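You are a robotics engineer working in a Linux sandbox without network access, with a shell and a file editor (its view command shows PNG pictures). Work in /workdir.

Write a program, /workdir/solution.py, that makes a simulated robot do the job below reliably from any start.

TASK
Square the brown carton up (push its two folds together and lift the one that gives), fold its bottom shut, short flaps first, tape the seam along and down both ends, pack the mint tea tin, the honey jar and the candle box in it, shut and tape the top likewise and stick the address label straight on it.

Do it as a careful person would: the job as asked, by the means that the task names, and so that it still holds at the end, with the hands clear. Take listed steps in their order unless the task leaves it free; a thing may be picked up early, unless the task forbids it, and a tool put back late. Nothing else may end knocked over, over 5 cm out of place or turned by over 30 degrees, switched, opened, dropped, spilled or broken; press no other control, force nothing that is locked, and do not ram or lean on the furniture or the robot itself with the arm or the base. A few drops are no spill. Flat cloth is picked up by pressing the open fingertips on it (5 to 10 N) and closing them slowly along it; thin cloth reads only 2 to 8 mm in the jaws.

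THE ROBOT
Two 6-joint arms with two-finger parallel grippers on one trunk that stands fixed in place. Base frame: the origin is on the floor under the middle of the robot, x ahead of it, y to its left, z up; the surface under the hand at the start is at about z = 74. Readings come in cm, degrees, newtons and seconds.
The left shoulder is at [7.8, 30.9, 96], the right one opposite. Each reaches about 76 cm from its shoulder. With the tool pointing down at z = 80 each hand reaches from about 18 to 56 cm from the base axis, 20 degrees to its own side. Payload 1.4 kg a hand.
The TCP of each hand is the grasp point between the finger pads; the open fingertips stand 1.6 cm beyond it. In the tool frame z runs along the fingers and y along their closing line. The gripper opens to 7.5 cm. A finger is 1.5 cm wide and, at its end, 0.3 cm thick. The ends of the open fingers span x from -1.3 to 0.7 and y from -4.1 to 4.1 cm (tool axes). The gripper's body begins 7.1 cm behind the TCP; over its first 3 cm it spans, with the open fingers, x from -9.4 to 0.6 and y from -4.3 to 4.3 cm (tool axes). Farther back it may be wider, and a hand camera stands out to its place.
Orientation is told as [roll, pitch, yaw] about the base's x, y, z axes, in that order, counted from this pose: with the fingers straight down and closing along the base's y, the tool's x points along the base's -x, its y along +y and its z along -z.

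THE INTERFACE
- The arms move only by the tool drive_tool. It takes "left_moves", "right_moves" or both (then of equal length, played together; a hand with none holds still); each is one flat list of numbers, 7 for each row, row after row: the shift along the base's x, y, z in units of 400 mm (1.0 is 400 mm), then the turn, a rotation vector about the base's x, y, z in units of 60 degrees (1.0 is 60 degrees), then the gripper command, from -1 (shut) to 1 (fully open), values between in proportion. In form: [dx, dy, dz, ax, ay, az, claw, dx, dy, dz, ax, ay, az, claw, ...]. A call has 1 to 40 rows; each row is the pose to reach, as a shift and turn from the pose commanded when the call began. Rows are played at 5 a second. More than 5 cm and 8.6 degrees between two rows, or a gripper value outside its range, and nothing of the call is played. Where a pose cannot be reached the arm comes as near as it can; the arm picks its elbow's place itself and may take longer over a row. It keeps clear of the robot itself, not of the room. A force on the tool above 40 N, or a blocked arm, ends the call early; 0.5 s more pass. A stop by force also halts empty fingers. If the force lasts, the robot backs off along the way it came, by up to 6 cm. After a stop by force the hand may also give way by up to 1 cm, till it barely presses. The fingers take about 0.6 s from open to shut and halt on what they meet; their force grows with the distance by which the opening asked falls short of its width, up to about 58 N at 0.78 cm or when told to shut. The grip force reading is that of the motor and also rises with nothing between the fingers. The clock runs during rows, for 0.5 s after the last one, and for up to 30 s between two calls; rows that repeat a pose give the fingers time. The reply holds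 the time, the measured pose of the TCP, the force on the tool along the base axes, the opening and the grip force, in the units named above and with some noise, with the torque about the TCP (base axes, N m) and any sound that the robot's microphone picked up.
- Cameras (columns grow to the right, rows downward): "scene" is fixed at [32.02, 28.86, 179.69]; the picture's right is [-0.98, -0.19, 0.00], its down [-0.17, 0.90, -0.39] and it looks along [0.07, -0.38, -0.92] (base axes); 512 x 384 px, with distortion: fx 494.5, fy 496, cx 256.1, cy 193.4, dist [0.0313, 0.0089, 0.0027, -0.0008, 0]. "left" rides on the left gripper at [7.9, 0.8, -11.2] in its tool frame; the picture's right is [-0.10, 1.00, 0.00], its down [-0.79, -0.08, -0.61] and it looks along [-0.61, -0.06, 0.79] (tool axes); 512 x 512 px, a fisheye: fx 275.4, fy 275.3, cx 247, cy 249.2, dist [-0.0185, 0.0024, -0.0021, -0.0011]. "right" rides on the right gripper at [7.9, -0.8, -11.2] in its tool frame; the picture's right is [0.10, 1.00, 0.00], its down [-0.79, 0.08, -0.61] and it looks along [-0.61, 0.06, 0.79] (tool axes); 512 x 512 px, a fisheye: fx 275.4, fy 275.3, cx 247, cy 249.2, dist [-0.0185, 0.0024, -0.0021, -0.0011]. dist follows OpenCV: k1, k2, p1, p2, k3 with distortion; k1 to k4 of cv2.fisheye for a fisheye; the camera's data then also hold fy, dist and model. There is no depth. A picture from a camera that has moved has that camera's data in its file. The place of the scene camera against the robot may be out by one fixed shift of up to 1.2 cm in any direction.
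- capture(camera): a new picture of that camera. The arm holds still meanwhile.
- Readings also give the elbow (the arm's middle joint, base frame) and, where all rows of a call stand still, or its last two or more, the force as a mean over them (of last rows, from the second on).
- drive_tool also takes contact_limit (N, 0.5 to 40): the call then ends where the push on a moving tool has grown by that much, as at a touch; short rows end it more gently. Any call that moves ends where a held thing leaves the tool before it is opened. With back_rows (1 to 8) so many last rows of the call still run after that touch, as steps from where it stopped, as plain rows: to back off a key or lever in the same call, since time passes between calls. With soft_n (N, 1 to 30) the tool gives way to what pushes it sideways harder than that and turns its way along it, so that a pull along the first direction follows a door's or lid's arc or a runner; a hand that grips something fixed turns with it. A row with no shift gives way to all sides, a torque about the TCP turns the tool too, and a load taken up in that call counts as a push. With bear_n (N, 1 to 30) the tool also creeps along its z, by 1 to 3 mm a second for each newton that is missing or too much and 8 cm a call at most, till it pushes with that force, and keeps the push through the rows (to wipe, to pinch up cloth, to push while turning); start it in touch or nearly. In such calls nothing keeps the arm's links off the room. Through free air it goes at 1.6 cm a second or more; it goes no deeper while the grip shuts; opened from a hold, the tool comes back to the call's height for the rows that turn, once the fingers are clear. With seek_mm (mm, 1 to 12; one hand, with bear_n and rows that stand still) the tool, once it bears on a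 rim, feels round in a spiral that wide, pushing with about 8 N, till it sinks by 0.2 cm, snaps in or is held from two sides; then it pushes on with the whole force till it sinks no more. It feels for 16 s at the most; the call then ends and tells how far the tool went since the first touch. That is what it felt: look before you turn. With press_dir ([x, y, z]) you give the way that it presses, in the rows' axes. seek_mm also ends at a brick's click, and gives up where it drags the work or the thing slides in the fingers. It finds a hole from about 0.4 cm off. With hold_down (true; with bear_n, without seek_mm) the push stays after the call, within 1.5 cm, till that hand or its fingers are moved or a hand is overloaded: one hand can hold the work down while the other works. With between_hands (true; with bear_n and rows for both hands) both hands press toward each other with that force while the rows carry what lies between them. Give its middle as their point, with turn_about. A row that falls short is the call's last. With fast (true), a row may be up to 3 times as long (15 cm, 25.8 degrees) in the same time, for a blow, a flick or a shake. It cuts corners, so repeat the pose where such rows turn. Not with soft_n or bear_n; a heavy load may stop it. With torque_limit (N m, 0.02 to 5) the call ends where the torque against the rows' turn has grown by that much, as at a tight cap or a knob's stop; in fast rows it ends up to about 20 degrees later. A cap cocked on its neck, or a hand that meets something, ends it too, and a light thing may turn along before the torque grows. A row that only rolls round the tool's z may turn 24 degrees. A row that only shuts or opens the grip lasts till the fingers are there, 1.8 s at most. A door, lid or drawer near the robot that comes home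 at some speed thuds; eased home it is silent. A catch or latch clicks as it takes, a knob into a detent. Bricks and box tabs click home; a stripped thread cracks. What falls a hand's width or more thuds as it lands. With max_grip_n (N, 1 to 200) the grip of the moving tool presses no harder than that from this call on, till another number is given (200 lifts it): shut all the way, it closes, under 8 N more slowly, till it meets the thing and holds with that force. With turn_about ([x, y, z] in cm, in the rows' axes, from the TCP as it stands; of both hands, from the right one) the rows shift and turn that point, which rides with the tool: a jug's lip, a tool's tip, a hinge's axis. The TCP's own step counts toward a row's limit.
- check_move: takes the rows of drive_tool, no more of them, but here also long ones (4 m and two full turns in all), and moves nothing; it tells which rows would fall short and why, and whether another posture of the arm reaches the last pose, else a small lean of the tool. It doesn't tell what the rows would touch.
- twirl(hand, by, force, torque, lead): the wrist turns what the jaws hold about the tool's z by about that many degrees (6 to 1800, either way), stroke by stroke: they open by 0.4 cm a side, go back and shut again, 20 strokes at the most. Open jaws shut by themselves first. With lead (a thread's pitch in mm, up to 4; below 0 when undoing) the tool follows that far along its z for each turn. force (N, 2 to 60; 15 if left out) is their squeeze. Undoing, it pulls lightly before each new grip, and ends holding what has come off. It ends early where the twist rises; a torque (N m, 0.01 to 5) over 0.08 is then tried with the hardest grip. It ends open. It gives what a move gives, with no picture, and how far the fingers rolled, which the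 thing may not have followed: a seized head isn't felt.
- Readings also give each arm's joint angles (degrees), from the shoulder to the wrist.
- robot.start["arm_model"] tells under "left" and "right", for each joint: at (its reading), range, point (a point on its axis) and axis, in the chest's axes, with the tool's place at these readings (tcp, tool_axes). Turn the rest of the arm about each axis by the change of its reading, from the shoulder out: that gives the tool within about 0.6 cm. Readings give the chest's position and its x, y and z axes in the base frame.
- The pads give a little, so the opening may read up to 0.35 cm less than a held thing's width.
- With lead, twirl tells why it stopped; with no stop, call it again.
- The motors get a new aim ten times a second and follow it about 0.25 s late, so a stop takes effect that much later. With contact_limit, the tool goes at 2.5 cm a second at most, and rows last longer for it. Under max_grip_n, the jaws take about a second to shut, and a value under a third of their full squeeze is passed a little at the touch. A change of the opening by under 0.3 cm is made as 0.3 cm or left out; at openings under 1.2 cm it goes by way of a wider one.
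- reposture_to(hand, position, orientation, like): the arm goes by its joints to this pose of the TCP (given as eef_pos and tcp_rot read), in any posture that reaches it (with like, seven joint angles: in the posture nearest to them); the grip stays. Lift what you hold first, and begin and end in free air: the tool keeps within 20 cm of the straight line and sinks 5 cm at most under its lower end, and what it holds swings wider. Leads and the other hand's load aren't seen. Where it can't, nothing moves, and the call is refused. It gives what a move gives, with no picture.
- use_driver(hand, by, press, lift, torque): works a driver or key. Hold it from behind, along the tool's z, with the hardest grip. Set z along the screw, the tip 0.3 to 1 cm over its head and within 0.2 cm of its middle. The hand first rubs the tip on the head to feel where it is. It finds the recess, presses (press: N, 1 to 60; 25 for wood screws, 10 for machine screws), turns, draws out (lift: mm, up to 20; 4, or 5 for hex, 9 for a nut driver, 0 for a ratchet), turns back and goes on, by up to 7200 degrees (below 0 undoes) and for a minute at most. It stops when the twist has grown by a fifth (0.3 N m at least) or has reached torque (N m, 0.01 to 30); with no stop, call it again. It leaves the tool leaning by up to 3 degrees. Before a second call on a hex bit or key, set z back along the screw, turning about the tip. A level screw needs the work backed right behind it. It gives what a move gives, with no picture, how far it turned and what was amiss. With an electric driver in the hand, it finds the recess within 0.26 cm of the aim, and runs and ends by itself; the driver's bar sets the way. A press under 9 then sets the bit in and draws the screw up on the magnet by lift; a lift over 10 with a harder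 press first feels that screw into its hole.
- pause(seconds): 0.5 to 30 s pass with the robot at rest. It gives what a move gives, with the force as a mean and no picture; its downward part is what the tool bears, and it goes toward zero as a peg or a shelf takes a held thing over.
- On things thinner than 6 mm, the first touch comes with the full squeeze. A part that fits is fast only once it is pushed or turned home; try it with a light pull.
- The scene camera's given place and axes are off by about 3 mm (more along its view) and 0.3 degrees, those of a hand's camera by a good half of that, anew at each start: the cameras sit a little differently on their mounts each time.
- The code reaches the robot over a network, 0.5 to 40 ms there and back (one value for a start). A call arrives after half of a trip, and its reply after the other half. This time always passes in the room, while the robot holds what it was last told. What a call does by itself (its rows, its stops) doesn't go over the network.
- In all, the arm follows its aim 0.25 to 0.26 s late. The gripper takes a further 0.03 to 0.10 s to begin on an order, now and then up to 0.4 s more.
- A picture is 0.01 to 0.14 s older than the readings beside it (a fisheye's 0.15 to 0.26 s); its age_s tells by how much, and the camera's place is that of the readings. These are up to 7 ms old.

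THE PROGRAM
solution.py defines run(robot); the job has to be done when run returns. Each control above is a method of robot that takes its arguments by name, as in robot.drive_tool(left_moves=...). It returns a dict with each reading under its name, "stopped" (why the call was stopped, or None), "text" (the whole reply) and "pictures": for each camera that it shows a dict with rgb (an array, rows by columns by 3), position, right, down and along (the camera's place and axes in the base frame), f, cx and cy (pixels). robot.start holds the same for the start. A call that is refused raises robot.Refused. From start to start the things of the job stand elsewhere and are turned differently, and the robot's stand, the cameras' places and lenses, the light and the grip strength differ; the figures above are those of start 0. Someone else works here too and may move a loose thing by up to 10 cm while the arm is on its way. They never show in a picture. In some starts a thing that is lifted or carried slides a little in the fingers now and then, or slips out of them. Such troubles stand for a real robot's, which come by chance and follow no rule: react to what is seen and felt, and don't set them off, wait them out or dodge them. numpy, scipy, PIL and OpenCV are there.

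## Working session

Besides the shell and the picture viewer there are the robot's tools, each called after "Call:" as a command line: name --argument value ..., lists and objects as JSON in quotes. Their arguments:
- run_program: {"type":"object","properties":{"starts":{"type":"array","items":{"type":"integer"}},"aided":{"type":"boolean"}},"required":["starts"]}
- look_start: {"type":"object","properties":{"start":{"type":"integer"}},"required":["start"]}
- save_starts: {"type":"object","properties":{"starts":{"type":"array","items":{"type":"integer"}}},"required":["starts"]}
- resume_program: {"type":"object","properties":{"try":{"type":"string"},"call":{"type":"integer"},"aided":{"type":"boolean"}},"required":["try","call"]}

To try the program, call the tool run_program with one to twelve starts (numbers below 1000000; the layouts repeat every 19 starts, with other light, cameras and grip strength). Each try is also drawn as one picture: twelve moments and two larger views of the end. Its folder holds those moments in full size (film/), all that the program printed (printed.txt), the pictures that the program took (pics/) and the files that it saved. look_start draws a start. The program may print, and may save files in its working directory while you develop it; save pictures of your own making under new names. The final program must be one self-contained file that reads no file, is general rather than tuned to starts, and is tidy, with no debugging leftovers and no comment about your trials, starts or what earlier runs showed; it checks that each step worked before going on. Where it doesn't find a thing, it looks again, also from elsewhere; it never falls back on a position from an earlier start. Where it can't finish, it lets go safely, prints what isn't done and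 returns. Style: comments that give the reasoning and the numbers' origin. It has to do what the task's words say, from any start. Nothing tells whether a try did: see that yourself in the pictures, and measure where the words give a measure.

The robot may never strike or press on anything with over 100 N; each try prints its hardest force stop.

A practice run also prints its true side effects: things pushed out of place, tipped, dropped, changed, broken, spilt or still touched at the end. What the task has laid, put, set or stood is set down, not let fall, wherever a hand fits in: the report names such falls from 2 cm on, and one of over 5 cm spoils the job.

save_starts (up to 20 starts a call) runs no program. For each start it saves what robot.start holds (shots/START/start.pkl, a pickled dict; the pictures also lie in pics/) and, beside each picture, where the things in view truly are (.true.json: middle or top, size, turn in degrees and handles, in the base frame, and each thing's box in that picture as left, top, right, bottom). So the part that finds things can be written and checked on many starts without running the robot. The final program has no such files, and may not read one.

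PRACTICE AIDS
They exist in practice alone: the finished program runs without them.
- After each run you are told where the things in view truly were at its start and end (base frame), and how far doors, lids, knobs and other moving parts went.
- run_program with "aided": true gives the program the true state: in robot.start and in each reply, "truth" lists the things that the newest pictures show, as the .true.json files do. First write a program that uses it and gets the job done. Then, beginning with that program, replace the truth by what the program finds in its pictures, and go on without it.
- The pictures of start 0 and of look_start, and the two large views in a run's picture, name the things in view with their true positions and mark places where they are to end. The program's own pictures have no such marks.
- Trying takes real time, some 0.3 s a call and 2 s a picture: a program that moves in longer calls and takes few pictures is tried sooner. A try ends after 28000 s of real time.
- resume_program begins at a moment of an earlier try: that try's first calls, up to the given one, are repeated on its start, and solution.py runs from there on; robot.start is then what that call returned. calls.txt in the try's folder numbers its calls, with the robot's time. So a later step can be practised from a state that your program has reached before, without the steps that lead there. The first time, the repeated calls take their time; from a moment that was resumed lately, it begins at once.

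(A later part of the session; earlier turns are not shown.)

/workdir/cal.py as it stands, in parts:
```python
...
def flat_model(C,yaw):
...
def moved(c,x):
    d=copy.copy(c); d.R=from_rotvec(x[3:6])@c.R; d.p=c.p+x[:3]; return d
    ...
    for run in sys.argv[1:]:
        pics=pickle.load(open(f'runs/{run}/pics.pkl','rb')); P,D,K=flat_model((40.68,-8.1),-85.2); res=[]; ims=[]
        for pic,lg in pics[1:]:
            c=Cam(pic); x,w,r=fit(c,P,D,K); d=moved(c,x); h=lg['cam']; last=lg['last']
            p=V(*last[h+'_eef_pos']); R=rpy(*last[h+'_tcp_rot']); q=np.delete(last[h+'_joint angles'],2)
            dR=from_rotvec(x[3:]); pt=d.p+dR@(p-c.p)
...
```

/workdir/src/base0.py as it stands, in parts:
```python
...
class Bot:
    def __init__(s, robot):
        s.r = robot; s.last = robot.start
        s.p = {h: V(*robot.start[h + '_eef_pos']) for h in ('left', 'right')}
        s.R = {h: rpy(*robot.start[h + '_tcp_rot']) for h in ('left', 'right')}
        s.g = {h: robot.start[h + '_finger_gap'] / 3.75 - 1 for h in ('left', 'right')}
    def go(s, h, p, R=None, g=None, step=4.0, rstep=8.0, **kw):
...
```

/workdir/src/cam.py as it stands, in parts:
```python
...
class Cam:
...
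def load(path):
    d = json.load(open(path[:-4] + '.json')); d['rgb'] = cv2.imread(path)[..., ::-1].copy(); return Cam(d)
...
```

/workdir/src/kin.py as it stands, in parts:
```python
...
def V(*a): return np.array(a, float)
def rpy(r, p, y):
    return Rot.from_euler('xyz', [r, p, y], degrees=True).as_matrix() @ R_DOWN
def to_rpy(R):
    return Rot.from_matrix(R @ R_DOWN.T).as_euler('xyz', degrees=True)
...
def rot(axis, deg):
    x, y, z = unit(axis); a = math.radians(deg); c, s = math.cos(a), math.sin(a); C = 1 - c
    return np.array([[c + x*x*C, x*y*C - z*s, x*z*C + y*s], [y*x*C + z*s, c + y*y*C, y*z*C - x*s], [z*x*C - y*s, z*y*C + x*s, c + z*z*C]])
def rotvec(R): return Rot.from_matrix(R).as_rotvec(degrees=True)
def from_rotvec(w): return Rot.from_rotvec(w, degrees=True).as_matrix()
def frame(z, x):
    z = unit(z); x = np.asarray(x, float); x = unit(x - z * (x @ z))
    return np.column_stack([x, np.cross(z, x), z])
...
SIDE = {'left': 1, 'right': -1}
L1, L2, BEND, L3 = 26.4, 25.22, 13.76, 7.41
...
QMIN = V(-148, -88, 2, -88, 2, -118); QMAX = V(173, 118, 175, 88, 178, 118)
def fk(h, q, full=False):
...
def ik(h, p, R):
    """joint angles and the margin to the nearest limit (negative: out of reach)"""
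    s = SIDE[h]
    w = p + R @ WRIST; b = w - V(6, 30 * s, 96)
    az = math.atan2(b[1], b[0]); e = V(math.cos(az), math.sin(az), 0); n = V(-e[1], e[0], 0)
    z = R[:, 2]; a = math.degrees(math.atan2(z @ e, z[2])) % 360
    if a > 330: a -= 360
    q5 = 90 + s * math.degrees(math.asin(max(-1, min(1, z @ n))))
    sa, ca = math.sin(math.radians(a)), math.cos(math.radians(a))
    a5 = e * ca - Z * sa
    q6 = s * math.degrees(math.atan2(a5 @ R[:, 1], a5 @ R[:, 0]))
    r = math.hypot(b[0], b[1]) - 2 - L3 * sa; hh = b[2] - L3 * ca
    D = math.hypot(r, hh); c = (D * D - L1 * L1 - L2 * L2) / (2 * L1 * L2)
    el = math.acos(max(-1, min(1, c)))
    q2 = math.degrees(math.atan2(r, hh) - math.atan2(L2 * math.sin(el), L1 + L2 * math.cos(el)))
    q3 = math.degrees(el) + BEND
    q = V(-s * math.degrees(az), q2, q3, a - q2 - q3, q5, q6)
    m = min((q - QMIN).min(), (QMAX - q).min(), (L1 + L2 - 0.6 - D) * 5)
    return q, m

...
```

View /workdir/v/a.png

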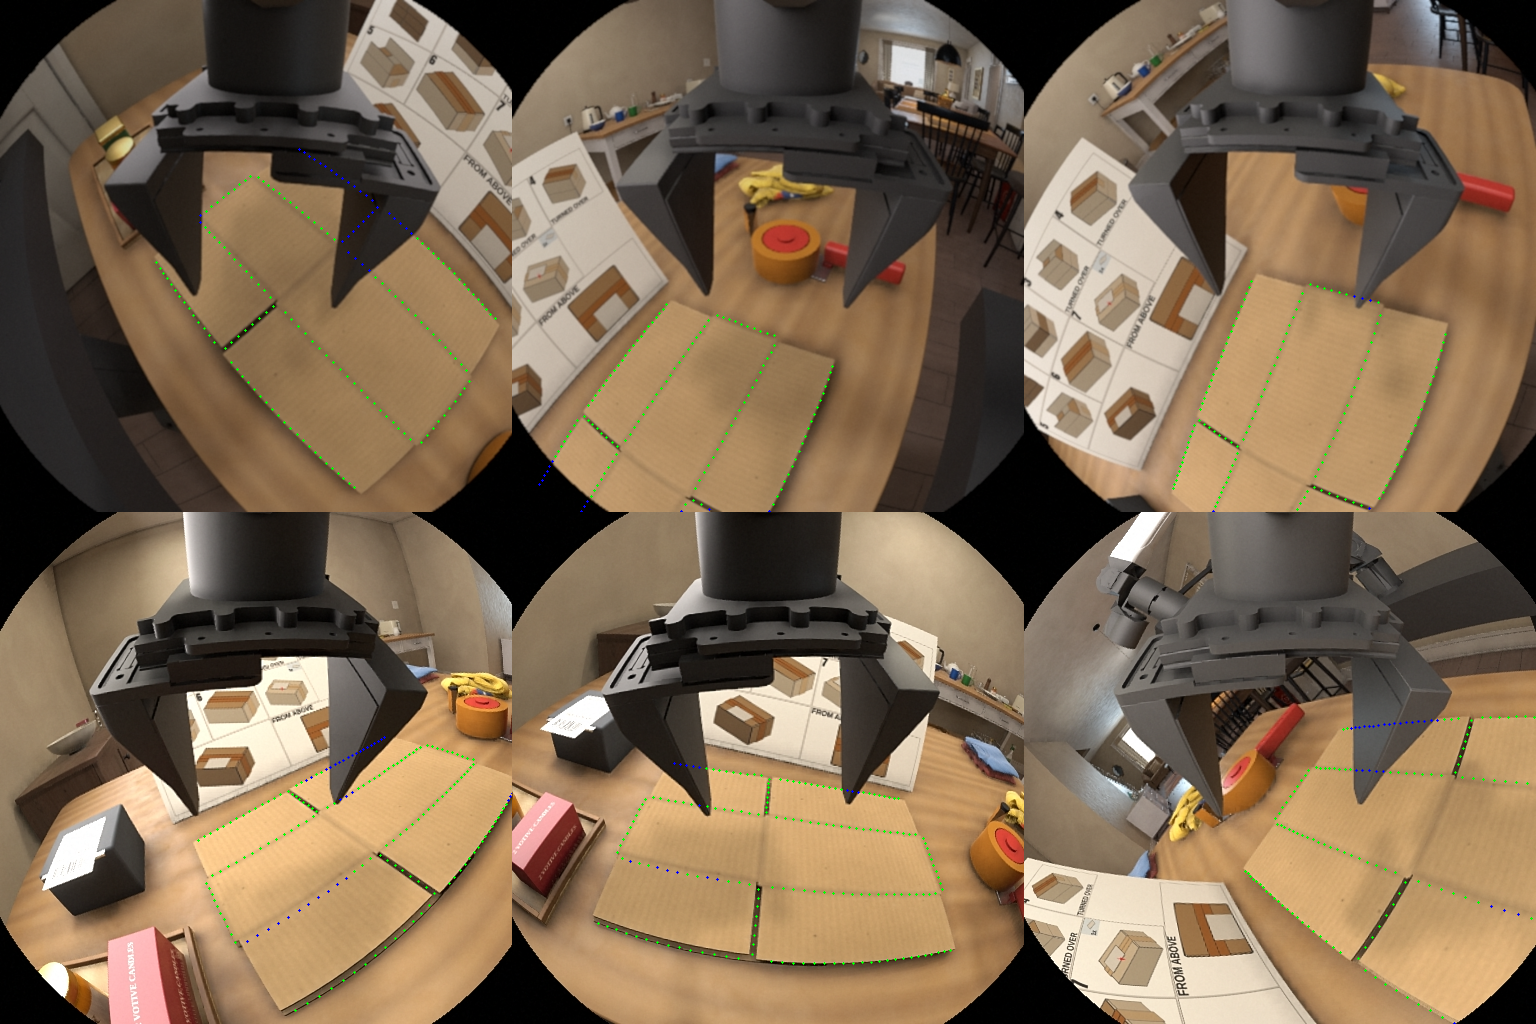

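```bash
cd /workdir; cat > t.py <<'E'
import sys,pickle; sys.path.insert(0,'src')
from kin import *
np.set_printoptions(precision=2,suppress=True,linewidth=200)
for run in ['004_start18','004_start37']:
    res=pickle.load(open(f'runs/{run}/cal.pkl','rb'))
    for h in ('right','left'):
        rs=[r for r in res if r['h']==h]
        Q=np.array([ik(h,r['p'],r['R'])[0] for r in rs]); DQ=np.array([ik(h,r['p']+r['dp'],from_rotvec(r['w'])@r['R'])[0] for r in rs])-Q
        E=np.array([ik(h,*r['cmd'])[0] for r in rs])-Q
        print(run,h,'mean',DQ.mean(0),'sd',DQ.std(0))
        for j in range(6):
            A=np.c_[np.ones(len(Q)),Q[:,j],np.sign(E[:,j])]; c=np.linalg.lstsq(A,DQ[:,j],rcond=None)[0]
            print('   j',j+1,'off,gain%,dir',c*[1,100,1],'resid',(DQ[:,j]-A@c).std().round(2),' cmd-meas:',E[:14,j].round(1))
E
python3 t.py
```

```text
004_start18 right mean [-2.85  7.39 -6.71  9.35 -2.97 -4.43] sd [2.16 1.6  2.   2.9  1.07 2.17]
   j 1 off,gain%,dir [-1.53 -9.68 -0.3 ] resid 1.05  cmd-meas: [-0.  -0.1 -0.1  0.4  0.3 -0.4  0.4  0.2  0.4  0.4 -0.1  0.5 -0.5  0.1]
   j 2 off,gain%,dir [ 7.8  -6.73  0.25] resid 1.1  cmd-meas: [ 1.3 -0.6  0.4 -0.6  1.1 -1.1  0.2  0.6  1.3  1.3  0.8 -0.9 -1.   1.2]
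   j 3 off,gain%,dir [-10.28   3.2    0.51] resid 1.7  cmd-meas: [-1.1  0.6 -0.5  0.3 -0.7  1.   1.  -1.  -1.1 -0.8  0.6 -0.3  0.4 -0.9]
   j 4 off,gain%,dir [6.95 5.49 0.35] resid 2.63  cmd-meas: [-0.5 -0.6 -0.8 -0.   0.3 -0.8 -1.4  0.6  0.4  0.7 -0.7 -0.2  0.5  0.7]
   j 5 off,gain%,dir [ 1.52 -5.09  0.34] resid 0.85  cmd-meas: [ 0.8  0.8 -1.   0.9 -0.5 -1.   0.7 -0.7  1.  -0.4 -0.5 -0.7 -1.   1. ]
   j 6 off,gain%,dir [-4.44  1.23 -0.87] resid 2.04  cmd-meas: [ 0.6  1.  -0.6  0.1 -0.4 -0.8 -0.7  0.7 -0.6  0.7 -0.6 -0.3  0.5  0.7]
004_start18 left mean [-0.08  2.31 -3.39  3.59  1.12 -3.44] sd [0.64 1.34 2.74 1.92 1.01 0.79]
   j 1 off,gain%,dir [ 2.05 -4.06 -0.01] resid 0.55  cmd-meas: [-0.4 -0.4 -0.3  0.2 -0.2 -0.2 -0.2 -0.3  0.2 -0.2  0.  -0.3  0.4 -0.2]
   j 2 off,gain%,dir [0.9  4.05 0.57] resid 1.06  cmd-meas: [ 1.   1.3  0.1 -1.8 -1.   1.5 -0.9  1.3 -1.4  1.5 -1.8  1.6 -1.6 -1.4]
   j 3 off,gain%,dir [-15.94  15.06  -0.8 ] resid 1.71  cmd-meas: [-0.5 -0.9  0.3 -0.8  0.2 -2.2 -0.3 -0.7  0.7 -1.5  0.9 -1.2 -0.7  0.5]
   j 4 off,gain%,dir [2.84 2.17 0.7 ] resid 1.64  cmd-meas: [-0.6  0.6 -0.6  0.5 -0.7  1.4 -0.6  0.7 -0.8  0.7 -0.9 -0.7  0.2 -0.4]
   j 5 off,gain%,dir [ 3.67 -2.7   0.05] resid 0.91  cmd-meas: [ 1.1 -0.7 -0.7  0.5 -0.9 -0.   0.9 -0.7  1.1 -0.4  0.9 -0.9  0.6 -0.4]
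   j 6 off,gain%,dir [-3.35 -0.69  0.09] resid 0.73  cmd-meas: [ 0.5  0.5 -0.6  0.4 -0.7  0.4 -0.8 -0.6  0.7 -0.3  0.7 -0.7  0.6 -0.5]
004_start37 right mean [-2.87  7.91 -5.71  7.88 -3.26 -4.45] sd [2.34 1.78 2.16 3.79 1.13 2.35]
   j 1 off,gain%,dir [ -1.35 -11.19  -0.18] resid 1.02  cmd-meas: [-0.3 -0.3 -0.2 -0.   0.  -0.8  0.4  0.7  0.4  0.1 -0.1  0.2 -0.4  0. ]
   j 2 off,gain%,dir [ 8.4  -8.02  0.14] resid 1.03  cmd-meas: [ 1.4 -0.8  0.7 -0.3  1.3 -0.6  0.6  0.7  1.   1.   1.1 -1.2 -1.3  1.4]
   j 3 off,gain%,dir [-9.27  3.14  0.27] resid 1.98  cmd-meas: [-1.4  0.8 -1.1  0.5 -1.1  0.4  0.8 -1.3 -0.7 -1.   0.1  0.9  0.7 -1.3]
   j 4 off,gain%,dir [5.41 5.72 0.59] resid 3.52  cmd-meas: [-0.2 -0.6 -0.4 -0.8  0.6 -0.2 -1.   0.7  0.4  0.5 -0.5 -0.7  0.5  1.3]
   j 5 off,gain%,dir [ 1.4  -5.28  0.35] resid 0.91  cmd-meas: [ 0.6  0.9 -0.7  1.  -0.7 -1.2  0.6 -0.6  0.9 -0.6 -0.6 -0.9 -1.2  0.7]
   j 6 off,gain%,dir [-4.45  0.56 -0.18] resid 2.33  cmd-meas: [ 0.3  0.6 -0.7 -0.4 -0.7 -1.  -0.8  1.  -0.5  0.7 -0.6 -0.9  0.8  0.7]
004_start37 left mean [ 0.3   2.46 -3.53  3.42  1.75 -3.12] sd [0.78 1.22 2.43 1.62 1.16 0.97]
   j 1 off,gain%,dir [ 3.45 -6.05 -0.13] resid 0.57  cmd-meas: [-0.1 -0.2 -0.1  0.1  0.5  0.   0.1 -0.1  0.1 -0.2 -0.1 -0.3  0.3 -0.4]
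   j 2 off,gain%,dir [0.88 4.66 0.33] resid 1.04  cmd-meas: [ 0.8  1.1 -0.  -1.5 -1.5  1.2 -1.5  1.7 -1.4  1.9 -1.7  1.4 -1.8 -1. ]
   j 3 off,gain%,dir [-13.18  11.68  -0.37] resid 1.64  cmd-meas: [-0.4 -0.5  0.7 -1.   0.4 -0.9  0.7 -1.7  0.5 -2.1  0.7 -0.8 -0.7  0.5]
   j 4 off,gain%,dir [2.25 3.68 0.05] resid 1.46  cmd-meas: [-0.9  0.1 -0.8  0.7 -0.2  0.6 -0.7  1.1 -0.5  1.2 -0.6 -0.9  0.3 -0.8]
   j 5 off,gain%,dir [ 3.74 -2.08 -0.16] resid 1.05  cmd-meas: [ 1.1 -0.7 -0.6  0.6 -0.3  0.2  1.2 -0.6  1.  -0.4  0.8 -0.8  0.8 -1.1]
   j 6 off,gain%,dir [-3.08 -0.34 -0.25] resid 0.88  cmd-meas: [ 0.8  0.7 -0.4  0.8 -0.4  0.5 -0.3 -0.6  0.7 -0.4  0.4 -0.6  0.5 -0.9]
```

```bash
cd /workdir; cat > fitm.py <<'E'
import sys,pickle; sys.path.insert(0,'src')
from kin import *
from scipy.optimize import least_squares
np.set_printoptions(precision=2,suppress=True,linewidth=200)
def grav(h,q):
    p,R,pts,ax=fk(h,q,True)
    ms=[(1.2,(pts[1]+pts[2])/2,1),(1.0,(pts[2]+pts[3])/2,2),(0.45,pts[3],3),(0.35,pts[4],4),(0.75,pts[4]+R@V(0.5,0,6),5)]
    return np.array([sum(np.cross(c-pts[j],-Z*m*0.098)@ax[j] for m,c,k in ms if k>=j) for j in range(6)])
def fit(h,rs,use,show=True):
    Q=np.array([ik(h,r['p'],r['R'])[0] for r in rs]); E=np.array([ik(h,*r['cmd'])[0] for r in rs])-Q
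    G=np.array([grav(h,q) for q in Q])
    names=dict(off=6,t=3,rb=3,cam=3,camp=3,sag=6,back=6,gain=6); sig=dict(off=20,t=20,rb=10,cam=1,camp=0.4,sag=5,back=2,gain=5)
    def un(x):
        d={k:np.zeros(n) for k,n in names.items()}; i=0
        for k in use: d[k]=x[i:i+names[k]]; i+=names[k]
        return d
    def f(x):
        d=un(x); out=[]
        for r,q,e,g in zip(rs,Q,E,G):
            p,R=fk(h,q+d['off']+d['sag']*g+d['back']*np.sign(e)+d['gain']*(q-V(0,20,90,50,90,0))/100); b=V(6,30*SIDE[h],96); Rb=from_rotvec(d['rb'])
            p=b+Rb@(p-b)+d['t']+R@d['camp']; R=Rb@R@from_rotvec(d['cam'])
            out.append(np.r_[(p-r['p']-r['dp']),rotvec(R@(from_rotvec(r['w'])@r['R']).T)*0.4])
        return np.r_[np.ravel(out),np.concatenate([d[k]/sig[k]*0.2 for k in use])]
    s=least_squares(f,np.zeros(sum(names[k] for k in use)),loss='soft_l1',f_scale=0.4); d=un(s.x); r=s.fun[:6*len(rs)].reshape(-1,6)
    if show: print('  ',h,'rms',r.std(0)*[1,1,1,2.5,2.5,2.5],' '.join(f'{k}={d[k]}' for k in use))
    return d,r
if __name__=='__main__':
  for use in [['off'],['off','t'],['off','t','cam','camp'],['off','t','cam','camp','sag'],['off','t','cam','camp','back']]:
    print(use)
    for h in ('right','left'):
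      for run in sys.argv[1:]:
        res=pickle.load(open(f'runs/{run}/cal.pkl','rb'))
        fit(h,[r for r in res if r['h']==h and r['n']>90],use)
E
python3 fitm.py 004_start18 004_start37
```

```text
['off']
   right rms [0.36 0.97 1.22 0.69 0.7  0.32] off=[-2.7   7.11 -6.93  9.99 -2.73 -4.18]
   right rms [0.44 1.06 1.39 0.8  0.95 0.34] off=[-2.84  7.63 -6.36  9.13 -3.04 -4.3 ]
   left rms [0.35 0.24 0.21 0.52 0.4  0.61] off=[-0.13  1.91 -2.53  3.11  1.11 -3.39]
   left rms [0.47 0.25 0.29 0.38 0.54 0.67] off=[ 0.27  2.04 -2.59  2.92  1.66 -3.11]
['off', 't']
   right rms [0.4  0.23 0.18 0.36 0.41 0.31] off=[ 0.09 -0.89  0.23 10.67 -2.59 -1.5 ] t=[ 3.86 -0.88 -1.01]
   right rms [0.47 0.2  0.24 0.41 0.53 0.31] off=[ 0.24 -1.51  0.76 10.89 -2.9  -1.32] t=[ 4.22 -0.91 -1.67]
   left rms [0.24 0.19 0.22 0.5  0.4  0.6 ] off=[ 0.09 -0.03  1.58  1.1   1.2  -3.2 ] t=[ 0.77 -0.74  0.46]
   left rms [0.35 0.19 0.33 0.39 0.54 0.67] off=[-0.06 -0.32  2.28  0.54  1.52 -3.36] t=[ 0.59 -1.17  0.47]
['off', 't', 'cam', 'camp']
   right rms [0.42 0.18 0.18 0.35 0.39 0.3 ] off=[ 0.13 -1.08  0.48 10.61 -2.74 -1.46] t=[ 4.01 -0.91 -1.35] cam=[ 0.22  0.06 -0.02] camp=[-0.05  0.02 -0.38]
   right rms [0.46 0.18 0.24 0.43 0.42 0.31] off=[ 0.1  -1.42  0.65 10.7  -2.69 -1.4 ] t=[ 4.12 -0.83 -1.56] cam=[-0.37  0.26 -0.03] camp=[0.09 0.05 0.1 ]
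   left rms [0.23 0.14 0.2  0.44 0.39 0.58] off=[-0.16  0.14  1.09  1.36  1.31 -3.42] t=[ 0.45 -0.84  0.1 ] cam=[ 0.34  0.19 -0.03] camp=[-0.22  0.08 -0.19]
   left rms [0.23 0.17 0.3  0.41 0.53 0.67] off=[-0.42 -0.23  1.6   1.18  1.37 -3.61] t=[ 0.22 -1.11  0.12] cam=[ 0.08 -0.1   0.06] camp=[-0.37 -0.12  0.02]
['off', 't', 'cam', 'camp', 'sag']
   right rms [0.41 0.18 0.16 0.33 0.33 0.28] off=[ 0.01 -0.65  0.37 10.37 -2.79 -1.57] t=[ 3.95 -0.88 -1.02] cam=[ 0.18  0.03 -0.02] camp=[-0.03  0.04 -0.14] sag=[ 0.   -0.04  0.03  0.17  2.93  2.85]
   right rms [0.44 0.17 0.22 0.4  0.47 0.29] off=[-0.1  -0.84  0.57 10.53 -2.78 -1.59] t=[ 4.02 -0.78 -1.28] cam=[-0.38  0.26 -0.04] camp=[0.11 0.07 0.29] sag=[-0.   -0.06  0.02 -0.13  2.76  2.4 ]
   left rms [0.22 0.15 0.19 0.45 0.33 0.57] off=[-0.09 -2.42  1.99  1.39  1.33 -3.38] t=[ 0.72 -1.11 -0.2 ] cam=[ 0.28  0.1  -0.04] camp=[-0.22  0.09 -0.11] sag=[-0.    0.14  0.01  0.33  1.64  1.42]
   left rms [0.21 0.18 0.29 0.41 0.49 0.63] off=[-0.34 -2.99  2.85  1.13  1.41 -3.56] t=[ 0.49 -1.37 -0.09] cam=[ 0.01 -0.28  0.06] camp=[-0.37 -0.1   0.19] sag=[ 0.    0.16 -0.05  0.57  2.95  0.13]
['off', 't', 'cam', 'camp', 'back']
   right rms [0.39 0.14 0.17 0.33 0.38 0.2 ] off=[ 0.17 -0.9   0.3  10.66 -2.78 -1.43] t=[ 3.93 -0.96 -1.27] cam=[ 0.18 -0.06 -0.03] camp=[-0.08  0.05 -0.29] back=[-0.2  -0.1  -0.01  0.02 -0.32 -0.17]
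   right rms [0.43 0.15 0.24 0.39 0.46 0.2 ] off=[ 0.15 -1.3   0.56 10.74 -2.74 -1.38] t=[ 4.06 -0.89 -1.49] cam=[-0.38  0.14 -0.04] camp=[0.04 0.08 0.18] back=[-0.19 -0.07  0.01  0.1  -0.24 -0.15]
   left rms [0.22 0.15 0.2  0.41 0.4  0.58] off=[-0.19  0.14  1.29  1.15  1.31 -3.44] t=[ 0.47 -0.88  0.14] cam=[ 0.34  0.16 -0.03] camp=[-0.23  0.09 -0.24] back=[-0.06 -0.02 -0.02  0.07 -0.11 -0.07]
   left rms [0.22 0.16 0.29 0.37 0.54 0.66] off=[-0.48 -0.2   1.79  0.94  1.4  -3.63] t=[ 0.21 -1.16  0.18] cam=[ 0.09 -0.15  0.06] camp=[-0.37 -0.11 -0.03] back=[-0.12 -0.02 -0.02  0.07 -0.16 -0.14]
```

```bash
cd /workdir; cat > t.py <<'E'
from cal import *
def carton_truth(i):
    th={}
    for c in ['scene','right','left']:
        for t in json.load(open(f'shots/{i}/pics/000_{c}.true.json'))['things']: th[t['name']]=t
    t=th['brown carton inside']; yaw=t['yaw']; ey=rot(Z,yaw)@Y
    return V(*t['top'])+4.2*ey,yaw
for i in range(19):
    s=pickle.load(open(f'shots/{i}/start.pkl','rb')); C,yaw=carton_truth(i); P,D,K=flat_model(C,yaw)
    h='right'; c=Cam(s['pictures'][h]); x,w,r=fit(c,P,D,K); d=moved(c,x)
    p=V(*s[h+'_eef_pos']); R=rpy(*s[h+'_tcp_rot']); dR=from_rotvec(x[3:]); pt=d.p+dR@(p-c.p); q=ik(h,p,R)[0]
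    print(i,w.sum(),np.median(np.abs(r)).round(2),q[0].round(),'dtcp',pt-p,'rot(arm frame)',rot(Z,-q[0])@x[3:])
E
python3 t.py
```

```text
0 171 0.47 10.0 dtcp [ 0.   -0.2  -0.29] rot(arm frame) [ 0.53 -3.31  2.04]
1 160 0.3 8.0 dtcp [ 0.02 -0.58  0.02] rot(arm frame) [-1.4   3.12 -0.02]
2 172 0.46 30.0 dtcp [ 0.02 -0.61 -0.23] rot(arm frame) [-0.43  0.15 -0.56]
3 168 0.53 10.0 dtcp [ 0.02 -0.09  0.06] rot(arm frame) [ 0.31 -0.23 -1.5 ]
4 165 0.36 24.0 dtcp [-0.29 -0.98 -0.47] rot(arm frame) [-1.14 -0.74  3.37]
5 137 0.34 44.0 dtcp [-0.36  0.14  0.37] rot(arm frame) [ 0.73 -2.51 -0.33]
6 157 0.44 12.0 dtcp [ 0.28 -0.16  0.26] rot(arm frame) [-1.26 -1.23  1.21]
7 174 0.44 28.0 dtcp [-0.57 -1.    0.22] rot(arm frame) [-0.    2.63 -0.72]
8 164 0.34 26.0 dtcp [0.34 0.22 0.07] rot(arm frame) [-2.07 -2.56 -3.55]
9 168 0.44 15.0 dtcp [ 0.08 -0.46  0.06] rot(arm frame) [ 0.51  0.38 -5.13]
10 155 0.47 16.0 dtcp [ 0.1  -0.39 -0.2 ] rot(arm frame) [ 0.06 -0.23  1.39]
11 162 0.55 45.0 dtcp [ 0.28 -0.68 -0.3 ] rot(arm frame) [-0.    0.47  0.04]
12 170 0.42 42.0 dtcp [ 0.06 -0.72  0.13] rot(arm frame) [-1.35 -0.47 -2.08]
13 165 0.5 32.0 dtcp [ 0.02 -0.69 -0.35] rot(arm frame) [-0.65 -0.55 -1.83]
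14 151 0.34 23.0 dtcp [-0.06 -0.22  0.45] rot(arm frame) [ 1.87 -1.43 -1.38]
15 158 0.6 4.0 dtcp [ 0.12 -0.38  0.15] rot(arm frame) [-0.87  0.79 -1.3 ]
16 173 0.51 33.0 dtcp [-0.4  -0.51  0.01] rot(arm frame) [ 1.51 -2.66  2.26]
17 141 0.4 27.0 dtcp [ 0.63 -0.82  0.04] rot(arm frame) [-0.91  0.58  0.86]
18 148 0.46 34.0 dtcp [ 0.1  -2.68  0.22] rot(arm frame) [2.11 9.29 2.09]
```

```bash
cd /workdir; cat > t.py <<'E'
from fitm import *
for run in ['004_start18','004_start37']:
    log=[l for l in pickle.load(open(f'runs/{run}/log.pkl','rb')) if l['kind']=='move']
    for h in ('right','left'):
        rows=[]; prev=None
        for l in log:
            last=l['last']; q=ik(h,V(*last[h+'_eef_pos']),rpy(*last[h+'_tcp_rot']))[0]
            if h in l['paths'] and prev is not None and len(l['paths'][h])<40:
                qc=ik(h,l['p'][h],l['R'][h])[0]; J=jac(h,q); J[:3]/=100
                tau=J.T@np.r_[last[h+'_force'],last[h+'_torque']]
                rows.append((qc-q,qc-prev,tau,grav(h,q),len(l['paths'][h])))
            prev=q
        E,D,T,G,N=[np.array(x) for x in zip(*rows)]
        print(run,h)
        for j in range(6):
            k=np.linalg.lstsq(np.c_[E[:,j],np.ones(len(E))],T[:,j],rcond=None)[0]
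            m=np.abs(D[:,j])>3; s=np.sign(D[m,j]); A=np.c_[s,np.ones(m.sum()),s*np.abs(G[m,j]),np.abs(D[m,j])/N[m]*s] ; A=A if j in(1,2,3) else A[:,[0,1,3]]
            c=np.linalg.lstsq(A,E[m,j],rcond=None)[0]; c0=np.linalg.lstsq(A[:,:2],E[m,j],rcond=None)[0]
            print(f'  j{j+1} kp {-k[0]*57.3:.1f} Nm/rad off {k[1]:.2f} res {(T[:,j]-k[0]*E[:,j]-k[1]).std():.3f} | fric,bias {c0} res {(E[m,j]-A[:,:2]@c0).std():.2f} | {c} res {(E[m,j]-A@c).std():.2f} G {G[:,j].min():.1f}..{G[:,j].max():.1f}')
E
python3 t.py
```

```text
004_start18 right
  j1 kp 29.6 Nm/rad off -0.08 res 0.302 | fric,bias [ 0.28 -0.02] res 0.22 | [ 0.48 -0.02 -0.09] res 0.19 G 0.0..0.0
  j2 kp -18.0 Nm/rad off 0.18 res 0.408 | fric,bias [ 0.89 -0.02] res 0.29 | [ 0.42 -0.14  0.1  -0.06] res 0.23 G 2.3..9.9
  j3 kp 86.1 Nm/rad off -0.03 res 0.674 | fric,bias [ 0.75 -0.13] res 0.32 | [-0.51 -0.12  0.26 -0.04] res 0.28 G 3.8..5.7
  j4 kp -34.8 Nm/rad off 0.11 res 0.804 | fric,bias [ 0.64 -0.01] res 0.30 | [0.45 0.01 0.51 0.01] res 0.27 G -0.3..0.9
  j5 kp 4.2 Nm/rad off -0.01 res 0.176 | fric,bias [0.8  0.03] res 0.20 | [0.67 0.03 0.05] res 0.18 G -0.2..0.2
  j6 kp -0.1 Nm/rad off 0.02 res 0.117 | fric,bias [0.64 0.01] res 0.27 | [0.44 0.02 0.06] res 0.25 G -0.0..0.0
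004_start18 left
  j1 kp 44.7 Nm/rad off 0.04 res 0.410 | fric,bias [ 0.08 -0.12] res 0.20 | [ 0.23 -0.09 -0.11] res 0.16 G 0.0..0.0
  j2 kp -8.4 Nm/rad off 0.47 res 0.603 | fric,bias [1.41 0.01] res 0.27 | [ 0.18 -0.1   0.12  0.03] res 0.23 G 5.4..11.9
  j3 kp 81.1 Nm/rad off -0.37 res 0.831 | fric,bias [ 0.83 -0.37] res 0.49 | [ 1.07 -0.42 -0.08  0.1 ] res 0.47 G 5.0..5.8
  j4 kp -47.3 Nm/rad off 0.05 res 1.023 | fric,bias [0.75 0.06] res 0.28 | [ 0.75  0.06  0.11 -0.03] res 0.27 G -0.0..0.9
  j5 kp 5.4 Nm/rad off -0.04 res 0.190 | fric,bias [0.79 0.07] res 0.19 | [0.76 0.07 0.01] res 0.19 G -0.2..0.1
  j6 kp 8.8 Nm/rad off 0.01 res 0.169 | fric,bias [ 0.59 -0.02] res 0.17 | [ 0.6  -0.02 -0.  ] res 0.17 G -0.0..0.0
004_start37 right
  j1 kp 18.9 Nm/rad off -0.04 res 0.299 | fric,bias [ 0.2  -0.05] res 0.29 | [ 0.4  -0.05 -0.08] res 0.27 G 0.0..0.0
  j2 kp -10.8 Nm/rad off 0.19 res 0.405 | fric,bias [0.94 0.09] res 0.34 | [ 0.21 -0.1   0.15 -0.07] res 0.22 G 2.3..9.8
  j3 kp 80.8 Nm/rad off -0.16 res 0.566 | fric,bias [ 0.82 -0.27] res 0.27 | [ 0.46 -0.27  0.08 -0.02] res 0.26 G 3.8..5.7
  j4 kp -44.1 Nm/rad off 0.08 res 0.776 | fric,bias [0.62 0.09] res 0.25 | [ 0.64  0.09  0.01 -0.02] res 0.25 G -0.3..0.9
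  j5 kp 5.6 Nm/rad off -0.03 res 0.133 | fric,bias [0.77 0.  ] res 0.25 | [0.72 0.   0.02] res 0.25 G -0.2..0.2
  j6 kp 0.1 Nm/rad off 0.03 res 0.113 | fric,bias [ 0.66 -0.01] res 0.36 | [0.3  0.01 0.1 ] res 0.33 G -0.0..0.0
004_start37 left
  j1 kp 4.4 Nm/rad off 0.00 res 0.449 | fric,bias [ 0.11 -0.03] res 0.20 | [ 0.22 -0.   -0.08] res 0.17 G 0.0..0.0
  j2 kp -9.2 Nm/rad off 0.59 res 0.691 | fric,bias [ 1.39 -0.09] res 0.26 | [ 0.51 -0.15  0.1  -0.06] res 0.21 G 5.4..11.9
  j3 kp 93.3 Nm/rad off -0.07 res 0.821 | fric,bias [ 0.77 -0.26] res 0.44 | [-0.13 -0.23  0.18 -0.04] res 0.44 G 5.0..5.8
  j4 kp -54.5 Nm/rad off 0.18 res 1.081 | fric,bias [0.67 0.05] res 0.29 | [ 0.69  0.04 -0.03 -0.  ] res 0.29 G -0.0..0.9
  j5 kp 6.7 Nm/rad off 0.00 res 0.183 | fric,bias [0.78 0.05] res 0.22 | [0.64 0.06 0.07] res 0.21 G -0.2..0.1
  j6 kp 8.5 Nm/rad off 0.03 res 0.169 | fric,bias [0.59 0.05] res 0.16 | [ 0.62  0.05 -0.01] res 0.16 G -0.0..0.0
```

```bash
cd /workdir; cat >> src/kin.py <<'E'

def grav(h, q):
    p, R, pts, ax = fk(h, q, True)
    e = np.cross(ax[1], Z)
    ms = [(1.2, (pts[1] + pts[2]) / 2), (1.0, (pts[2] + pts[3]) / 2), (0.45, pts[3]), (0.35, pts[4]), (0.75, pts[4] + R @ V(0.5, 0, 6))]
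    return sum(m * 0.098 * ((c - pts[1]) @ e) for m, c in ms)
E
cat > src/bot.py <<'E'
import math, pickle, time
import numpy as np
from kin import *
from cam import Cam
np.set_printoptions(precision=2, suppress=True, linewidth=200)
HANDS = ('left', 'right')
class Unreachable(Exception): pass
class Stopped(Exception): pass

class Arm:
    def __init__(s, h, reply):
        s.h = h; s.off = np.zeros(6); s.t = np.zeros(3); s.bias = V(0, 0, -0.2, 0, 0, 0)
        s.read(reply); s.sync(); s.g = s.gap
    def read(s, r):
        s.rp, s.rR = V(*r[s.h + '_eef_pos']), rpy(*r[s.h + '_tcp_rot'])
        s.q = (ik(s.h, s.rp, s.rR)[0] + np.delete(r[s.h + '_joint angles'], 2)) / 2
        s.gap, s.squeeze, s.force = r[s.h + '_finger_gap'], r[s.h + '_grasp_force'], V(*r[s.h + '_force'])
    def sync(s):
        s.cmd = (s.rp, s.rR); s.aim = s.q.copy(); s.dirs = np.zeros(6)
    def pose_of(s, q):
        p, R = fk(s.h, q + s.off); return p + s.t, R
    def solve(s, p, R):
        q, m = ik(s.h, p - s.t, R); q = q - s.off
        el = math.radians(q[2] - BEND)
        return q, min(m + 20, (q - QMIN).min() - 1.5, (QMAX - q).min() - 1.5, q[2] - 34, q[2] + s.off[2] - 34)
    @property
    def pose(s): return s.pose_of(s.q)
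    @property
    def goal(s): return s.pose_of(s.aim)
    def friction(s, q): return V(0.3, 0.3 + 0.11 * abs(grav(s.h, q)), 0.8, 0.68, 0.78, 0.62)

def interp(a, b, step=3.0, rstep=6.0, n=None):
    (p0, R0), (p1, R1) = a, b
    w = rotvec(R1 @ R0.T)
    n = n or max(1, math.ceil(max(np.linalg.norm(p1 - p0) / step, np.linalg.norm(w) / rstep)))
    return [(p0 + (p1 - p0) * i / n, from_rotvec(w * i / n) @ R0) for i in range(1, n + 1)]

class Bot:
    def __init__(s, robot):
        s.r = robot; s.last = robot.start; s.n = 0; s.log = []; s.pics = []
        s.arm = {h: Arm(h, robot.start) for h in HANDS}
        s.truth = {t['name']: t for t in robot.start.get('truth', [])}
    def __getstate__(s):
        d = dict(s.__dict__); d['r'] = None; d['log'] = []; d['pics'] = []; d['last'] = {k: v for k, v in s.last.items() if k != 'pictures'}; return d
    def capture(s, cam):
        r = s.r.capture(camera=cam); s.n += 1
        s.truth = {t['name'].replace('brown carton ', ''): t for t in r.get('truth', [])}
        c = Cam(r['pictures'][cam])
        if cam in HANDS:
            a = s.arm[cam]; p, R = a.pose
            c.mount = (a.rR.T @ (c.p - a.rp), a.rR.T @ c.R); c.q = a.q.copy(); c.gap = a.gap
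            c.p, c.R = p + R @ c.mount[0], R @ c.mount[1]
        c.name = cam; c.n = s.n; c.truth = s.truth; c.hands = {h: (s.arm[h].pose, s.arm[h].gap, s.arm[h].q + s.arm[h].off) for h in HANDS}
        s.pics.append(c)
        return c
    def play(s, rows, tag='', **kw):
        """rows: {hand: [(q, gap)]} in reading joint angles"""
        n = max(len(v) for v in rows.values()); cmds = {}
        for h, v in rows.items():
            a = s.arm[h]; v = v + v[-1:] * (n - len(v)); out = []; prev = a.aim; dirs = a.dirs.copy()
            for q, g in v:
                d = q - prev
                dirs = np.clip(dirs + d / 0.1, -1, 1)
                out.append((fk(h, q + dirs * a.friction(q) + a.bias), g, q, dirs)); prev = q
            cmds[h] = out
        # split steps that the friction lead made too long
        seq = []; prev = {h: s.arm[h].cmd for h in rows}
        for i in range(n):
            k = max(len(interp(prev[h], cmds[h][i][0], 4.9, 8.4)) for h in rows)
            sub = {h: interp(prev[h], cmds[h][i][0], n=k) for h in rows}
            seq += [{h: (sub[h][j],) + cmds[h][i][1:] for h in rows} for j in range(k)]
            prev = {h: cmds[h][i][0] for h in rows}
        for i in range(0, len(seq), 40):
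            part = seq[i:i + 40]; args = {}
            for h in rows:
                p0, R0 = s.arm[h].cmd
                args[h + '_moves'] = [float(x) for r in part for x in np.r_[(r[h][0][0] - p0) / 40, rotvec(r[h][0][1] @ R0.T) / 60, np.clip(r[h][1] / 3.75 - 1, -1, 1)]]
            s.last = s.r.drive_tool(**args, **kw); s.n += 1
            s.truth = {t['name'].replace('brown carton ', ''): t for t in s.last.get('truth', [])}
            for h in HANDS: s.arm[h].read(s.last)
            for h in rows:
                a = s.arm[h]; a.cmd, a.g, a.aim, a.dirs = part[-1][h]
                (p, R), (pg, Rg) = a.pose, a.goal
                print(f"[{s.n}] t={s.last['clock']} {tag} {h[0]} {pg.round(1)} err {p - pg} {rotvec(R @ Rg.T).round(1)} dq {(a.q - a.aim).round(1)} F {a.force.round(0)} gap {a.gap} {a.squeeze}")
            extra = [l for l in s.last['text'].split('\n') if not l.startswith(('clock', 'left_', 'right_', 'chest', 'left joints', 'right joints'))]
            if extra or s.last['stopped']: print('   !!', s.last['stopped'], extra)
            if s.last['stopped'] or any('out of reach' in l for l in extra):
                for h in rows: s.arm[h].sync()
                raise Stopped(s.last['stopped'] or 'out of reach')
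    def rows(s, h, poses, g=None):
        a = s.arm[h]; out = []
        for i, (p, R) in enumerate(poses):
            q, m = a.solve(p, R)
            if m < 0: raise Unreachable(f'{h} cannot reach {p} {to_rpy(R)} q={q}')
            out.append((q, a.g if g is None else g))
        return out
    def through(s, h, poses, g=None, step=3.0, rstep=6.0, start=None):
        prev = start or s.arm[h].goal; out = []
        for p in poses: out += interp(prev, p, step, rstep); prev = p
        return s.rows(h, out, g)
    def swing(s, h, p, R, g=None):
        a = s.arm[h]; q1 = s.rows(h, [(V(*p), R)])[0][0]; q0 = a.aim
        ps = [fk(h, q0 + (q1 - q0) * t) for t in np.linspace(0, 1, 11)]
        n = max(len(interp(u, v, 0.4, 0.75)) for u, v in zip(ps, ps[1:]))
        return [(q0 + (q1 - q0) * i / n, a.g if g is None else g) for i in range(1, n + 1)]
    def go(s, h, p=None, R=None, g=None, step=3.0, rstep=6.0, hold=0, **kw):
        p0, R0 = s.arm[h].goal
        v = s.through(h, [(p0 if p is None else V(*p), R0 if R is None else R)], g, step, rstep)
        s.play({h: v + v[-1:] * hold}, **kw)
    def jgo(s, h, p, R, g=None, hold=0, **kw):
        v = s.swing(h, p, R, g); s.play({h: v + v[-1:] * hold}, **kw)
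    def angles(s):
        print('    ', {k: t['now'] for k, t in s.truth.items() if 'now' in t}, {k: (t['centre'], t['yaw'], t['tilt']) for k, t in s.truth.items() if k in ('brown carton', 'red tape gun')})
    def mark(s, name, **extra):
        pickle.dump((s, extra), open(f'state_{name}.pkl', 'wb')); print('MARK', name, 'call', s.n)
    def save(s): pickle.dump(s.pics, open('pics.pkl', 'wb'))
def resume(robot, run, name):
    b, extra = pickle.load(open(f'/workdir/runs/{run}/state_{name}.pkl', 'rb')); b.r = robot
    return b, extra
def dev18(b):
    b.arm['right'].off = V(0.13, -1.08, 0.48, 10.61, -2.74, -1.46); b.arm['right'].t = V(3.95, -0.9, -1.1)
    b.arm['left'].off = V(0.09, -0.03, 1.58, 1.1, 1.2, -3.2); b.arm['left'].t = V(0.77, -0.74, 0.46)
E
cat > src/exp.py <<'E'
from bot import *
def tip(p, R, off=(0, 0, 1.6)): return V(*p) - R @ V(*off), R
def run(robot):
    b = Bot(robot); dev18(b)
    try:
        C = V(40.68, -8.1, 74); ex = rot(Z, -85.2) @ X; ey = np.cross(Z, ex)
        W = lambda u, v, z: C + ex * u + ey * v + Z * z
        # closed fingers; flat outer side toward the fold
        RL = rot(ey, -20) @ frame(-Z, -ey); RR = rot(ey, 35) @ frame(-Z, -ey)
        print(RL[:, 2], RR[:, 2])
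        b.play({'left': b.swing('left', *tip(W(-12.5, 0, 14), RL), g=0), 'right': b.swing('right', *tip(W(28, 0, 12), RR), g=0)})
        for z in (3, 1, 0.5, 0.1, -0.3):
            b.play({'left': b.through('left', [tip(W(-12.5, 0, z), RL)], step=1.5), 'right': b.through('right', [tip(W(28, 0, z), RR)], step=1.5)})
        b.capture('left'); b.capture('right'); b.mark('down')
        for u in (27, 26, 25, 24, 23):
            b.play({'left': b.through('left', [tip(W(-11.3, 0, 0), RL)], step=0.5), 'right': b.through('right', [tip(W(u, 0, 0.0), RR)], step=0.5)}); b.angles()
        b.capture('left'); b.capture('right'); b.angles()
    finally: b.save()
E
```

```text
(no output)
```

Call:
run_program --starts '[18]' --aided true

```text
start 18: the program ran to its end; ended at 14 s after 15 calls; force stops 0; side effects: parcel label feed is still touched; parcel right is still touched; picture: runs/005_start18/film.png
truly, at the start (base frame, cm): brown carton middle [40.7, -8.1, 74.2], turned -85.0 degrees; mint tea tin middle [31.5, 24.4, 78.0], turned -90.0 degrees; brown carton inside top [36.5, -8.5, 81.8], turned -85.0 degrees; honey jar middle [31.5, 17.0, 77.8], turned -90.0 degrees; candle box middle [31.5, 9.6, 77.1], turned 0.0 degrees; address label middle [49.4, 17.0, 81.5], turned -90.0 degrees; brown carton front bottom flap middle [32.1, -8.8, 74.2], turned to 0.0 degrees (shut 90.0, open 0.0); brown carton left bottom flap middle [32.2, -5.3, 74.8], turned to 0.0 degrees (shut 90.0, open 0.0); brown carton left wall middle [40.4, -4.6, 74.8], turned to 2.0 degrees (shut 90.0, open 0.0); brown carton back bottom flap middle [33.3, -23.8, 75.1], turned to 0.0 degrees (shut 90.0, open 0.0); brown carton back wall middle [41.9, -23.1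, 75.1], turned to 178.0 degrees (shut 90.0, open 0.0); brown carton left top flap middle [48.7, -4.0, 74.8], turned to 0.0 degrees (shut 90.0, open 0.0); brown carton front top flap middle [49.3, -7.4, 74.2], turned to 0.0 degrees (shut 90.0, open 0.0); brown carton back top flap middle [50.5, -22.4, 75.1], turned to 0.0 degrees (shut 90.0, open 0.0); gift tray middle [31.5, 17.0, 74.7], turned -90.0 degrees; leaflet middle [69.0, -15.0, 87.3], turned -90.0 degrees
truly, at the end (base frame, cm): brown carton middle [40.8, -6.2, 74.2], turned -85.0 degrees; mint tea tin middle [31.5, 24.4, 78.0], turned -90.0 degrees; brown carton inside top [36.6, -6.6, 81.8], turned -85.0 degrees; honey jar middle [31.5, 17.0, 77.8], turned -90.0 degrees; candle box middle [31.5, 9.6, 77.1], turned 0.0 degrees; address label middle [49.4, 17.0, 81.5], turned -90.0 degrees; brown carton left wall middle [40.5, -2.7, 74.8], turned to 2.0 degrees (shut 90.0, open 0.0); brown carton right wall middle [42.4, -24.7, 74.4], turned to 2.0 degrees (shut 90.0, open 0.0); brown carton right bottom flap middle [34.2, -25.4, 74.4], turned to -0.0 degrees (shut 90.0, open 0.0); brown carton left top flap middle [48.7, -2.0, 74.8], turned to 0.0 degrees (shut 90.0, open 0.0); brown carton left bottom flap middle [32.3, -3.4, 74.8], turned to 0.0 degrees (shut 90.0, open 0.0); brown carton back wall middle [42.1, -21.2, 75.1], turned to 178.0 degrees (shut 90.0, open 0.0); brown carton back bottom flap middle [33.5, -21.9, 75.1], turned to 0.0 degrees (shut 90.0, open 0.0); brown carton front top flap middle [49.4, -5.5, 74.2], turned to 0.0 degrees (shut 90.0, open 0.0); brown carton front bottom flap middle [32.2, -7.0, 74.2], turned to 0.0 degrees (shut 90.0, open 0.0); gift tray middle [31.5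, 17.0, 74.7], turned -90.0 degrees
truly, parts that move: brown carton front bottom flap turns from 90 (shut) to 0 (open) degrees: 0 at the start, 0 to 0 on the way, 0 at the end; brown carton left bottom flap turns from 90 (shut) to 0 (open) degrees: 0 at the start, 0 to 0 on the way, 0 at the end; brown carton left wall turns from 90 (shut) to 0 (open) degrees: 2 at the start, 2 to 2 on the way, 2 at the end; brown carton back bottom flap turns from 90 (shut) to 0 (open) degrees: 0 at the start, 0 to 0 on the way, 0 at the end; brown carton back wall turns from 90 (shut) to 0 (open) degrees: 178 at the start, 178 to 178 on the way, 178 at the end; brown carton left top flap turns from 90 (shut) to 0 (open) degrees: 0 at the start, 0 to 0 on the way, 0 at the end; brown carton front top flap turns from 90 (shut) to 0 (open) degrees: 0 at the start, 0 to 0 on the way, 0 at the end; brown carton back top flap turns from 90 (shut) to 0 (open) degrees: 0 at the start, 0 to 0 on the way, 0 at the end
wall 18
```

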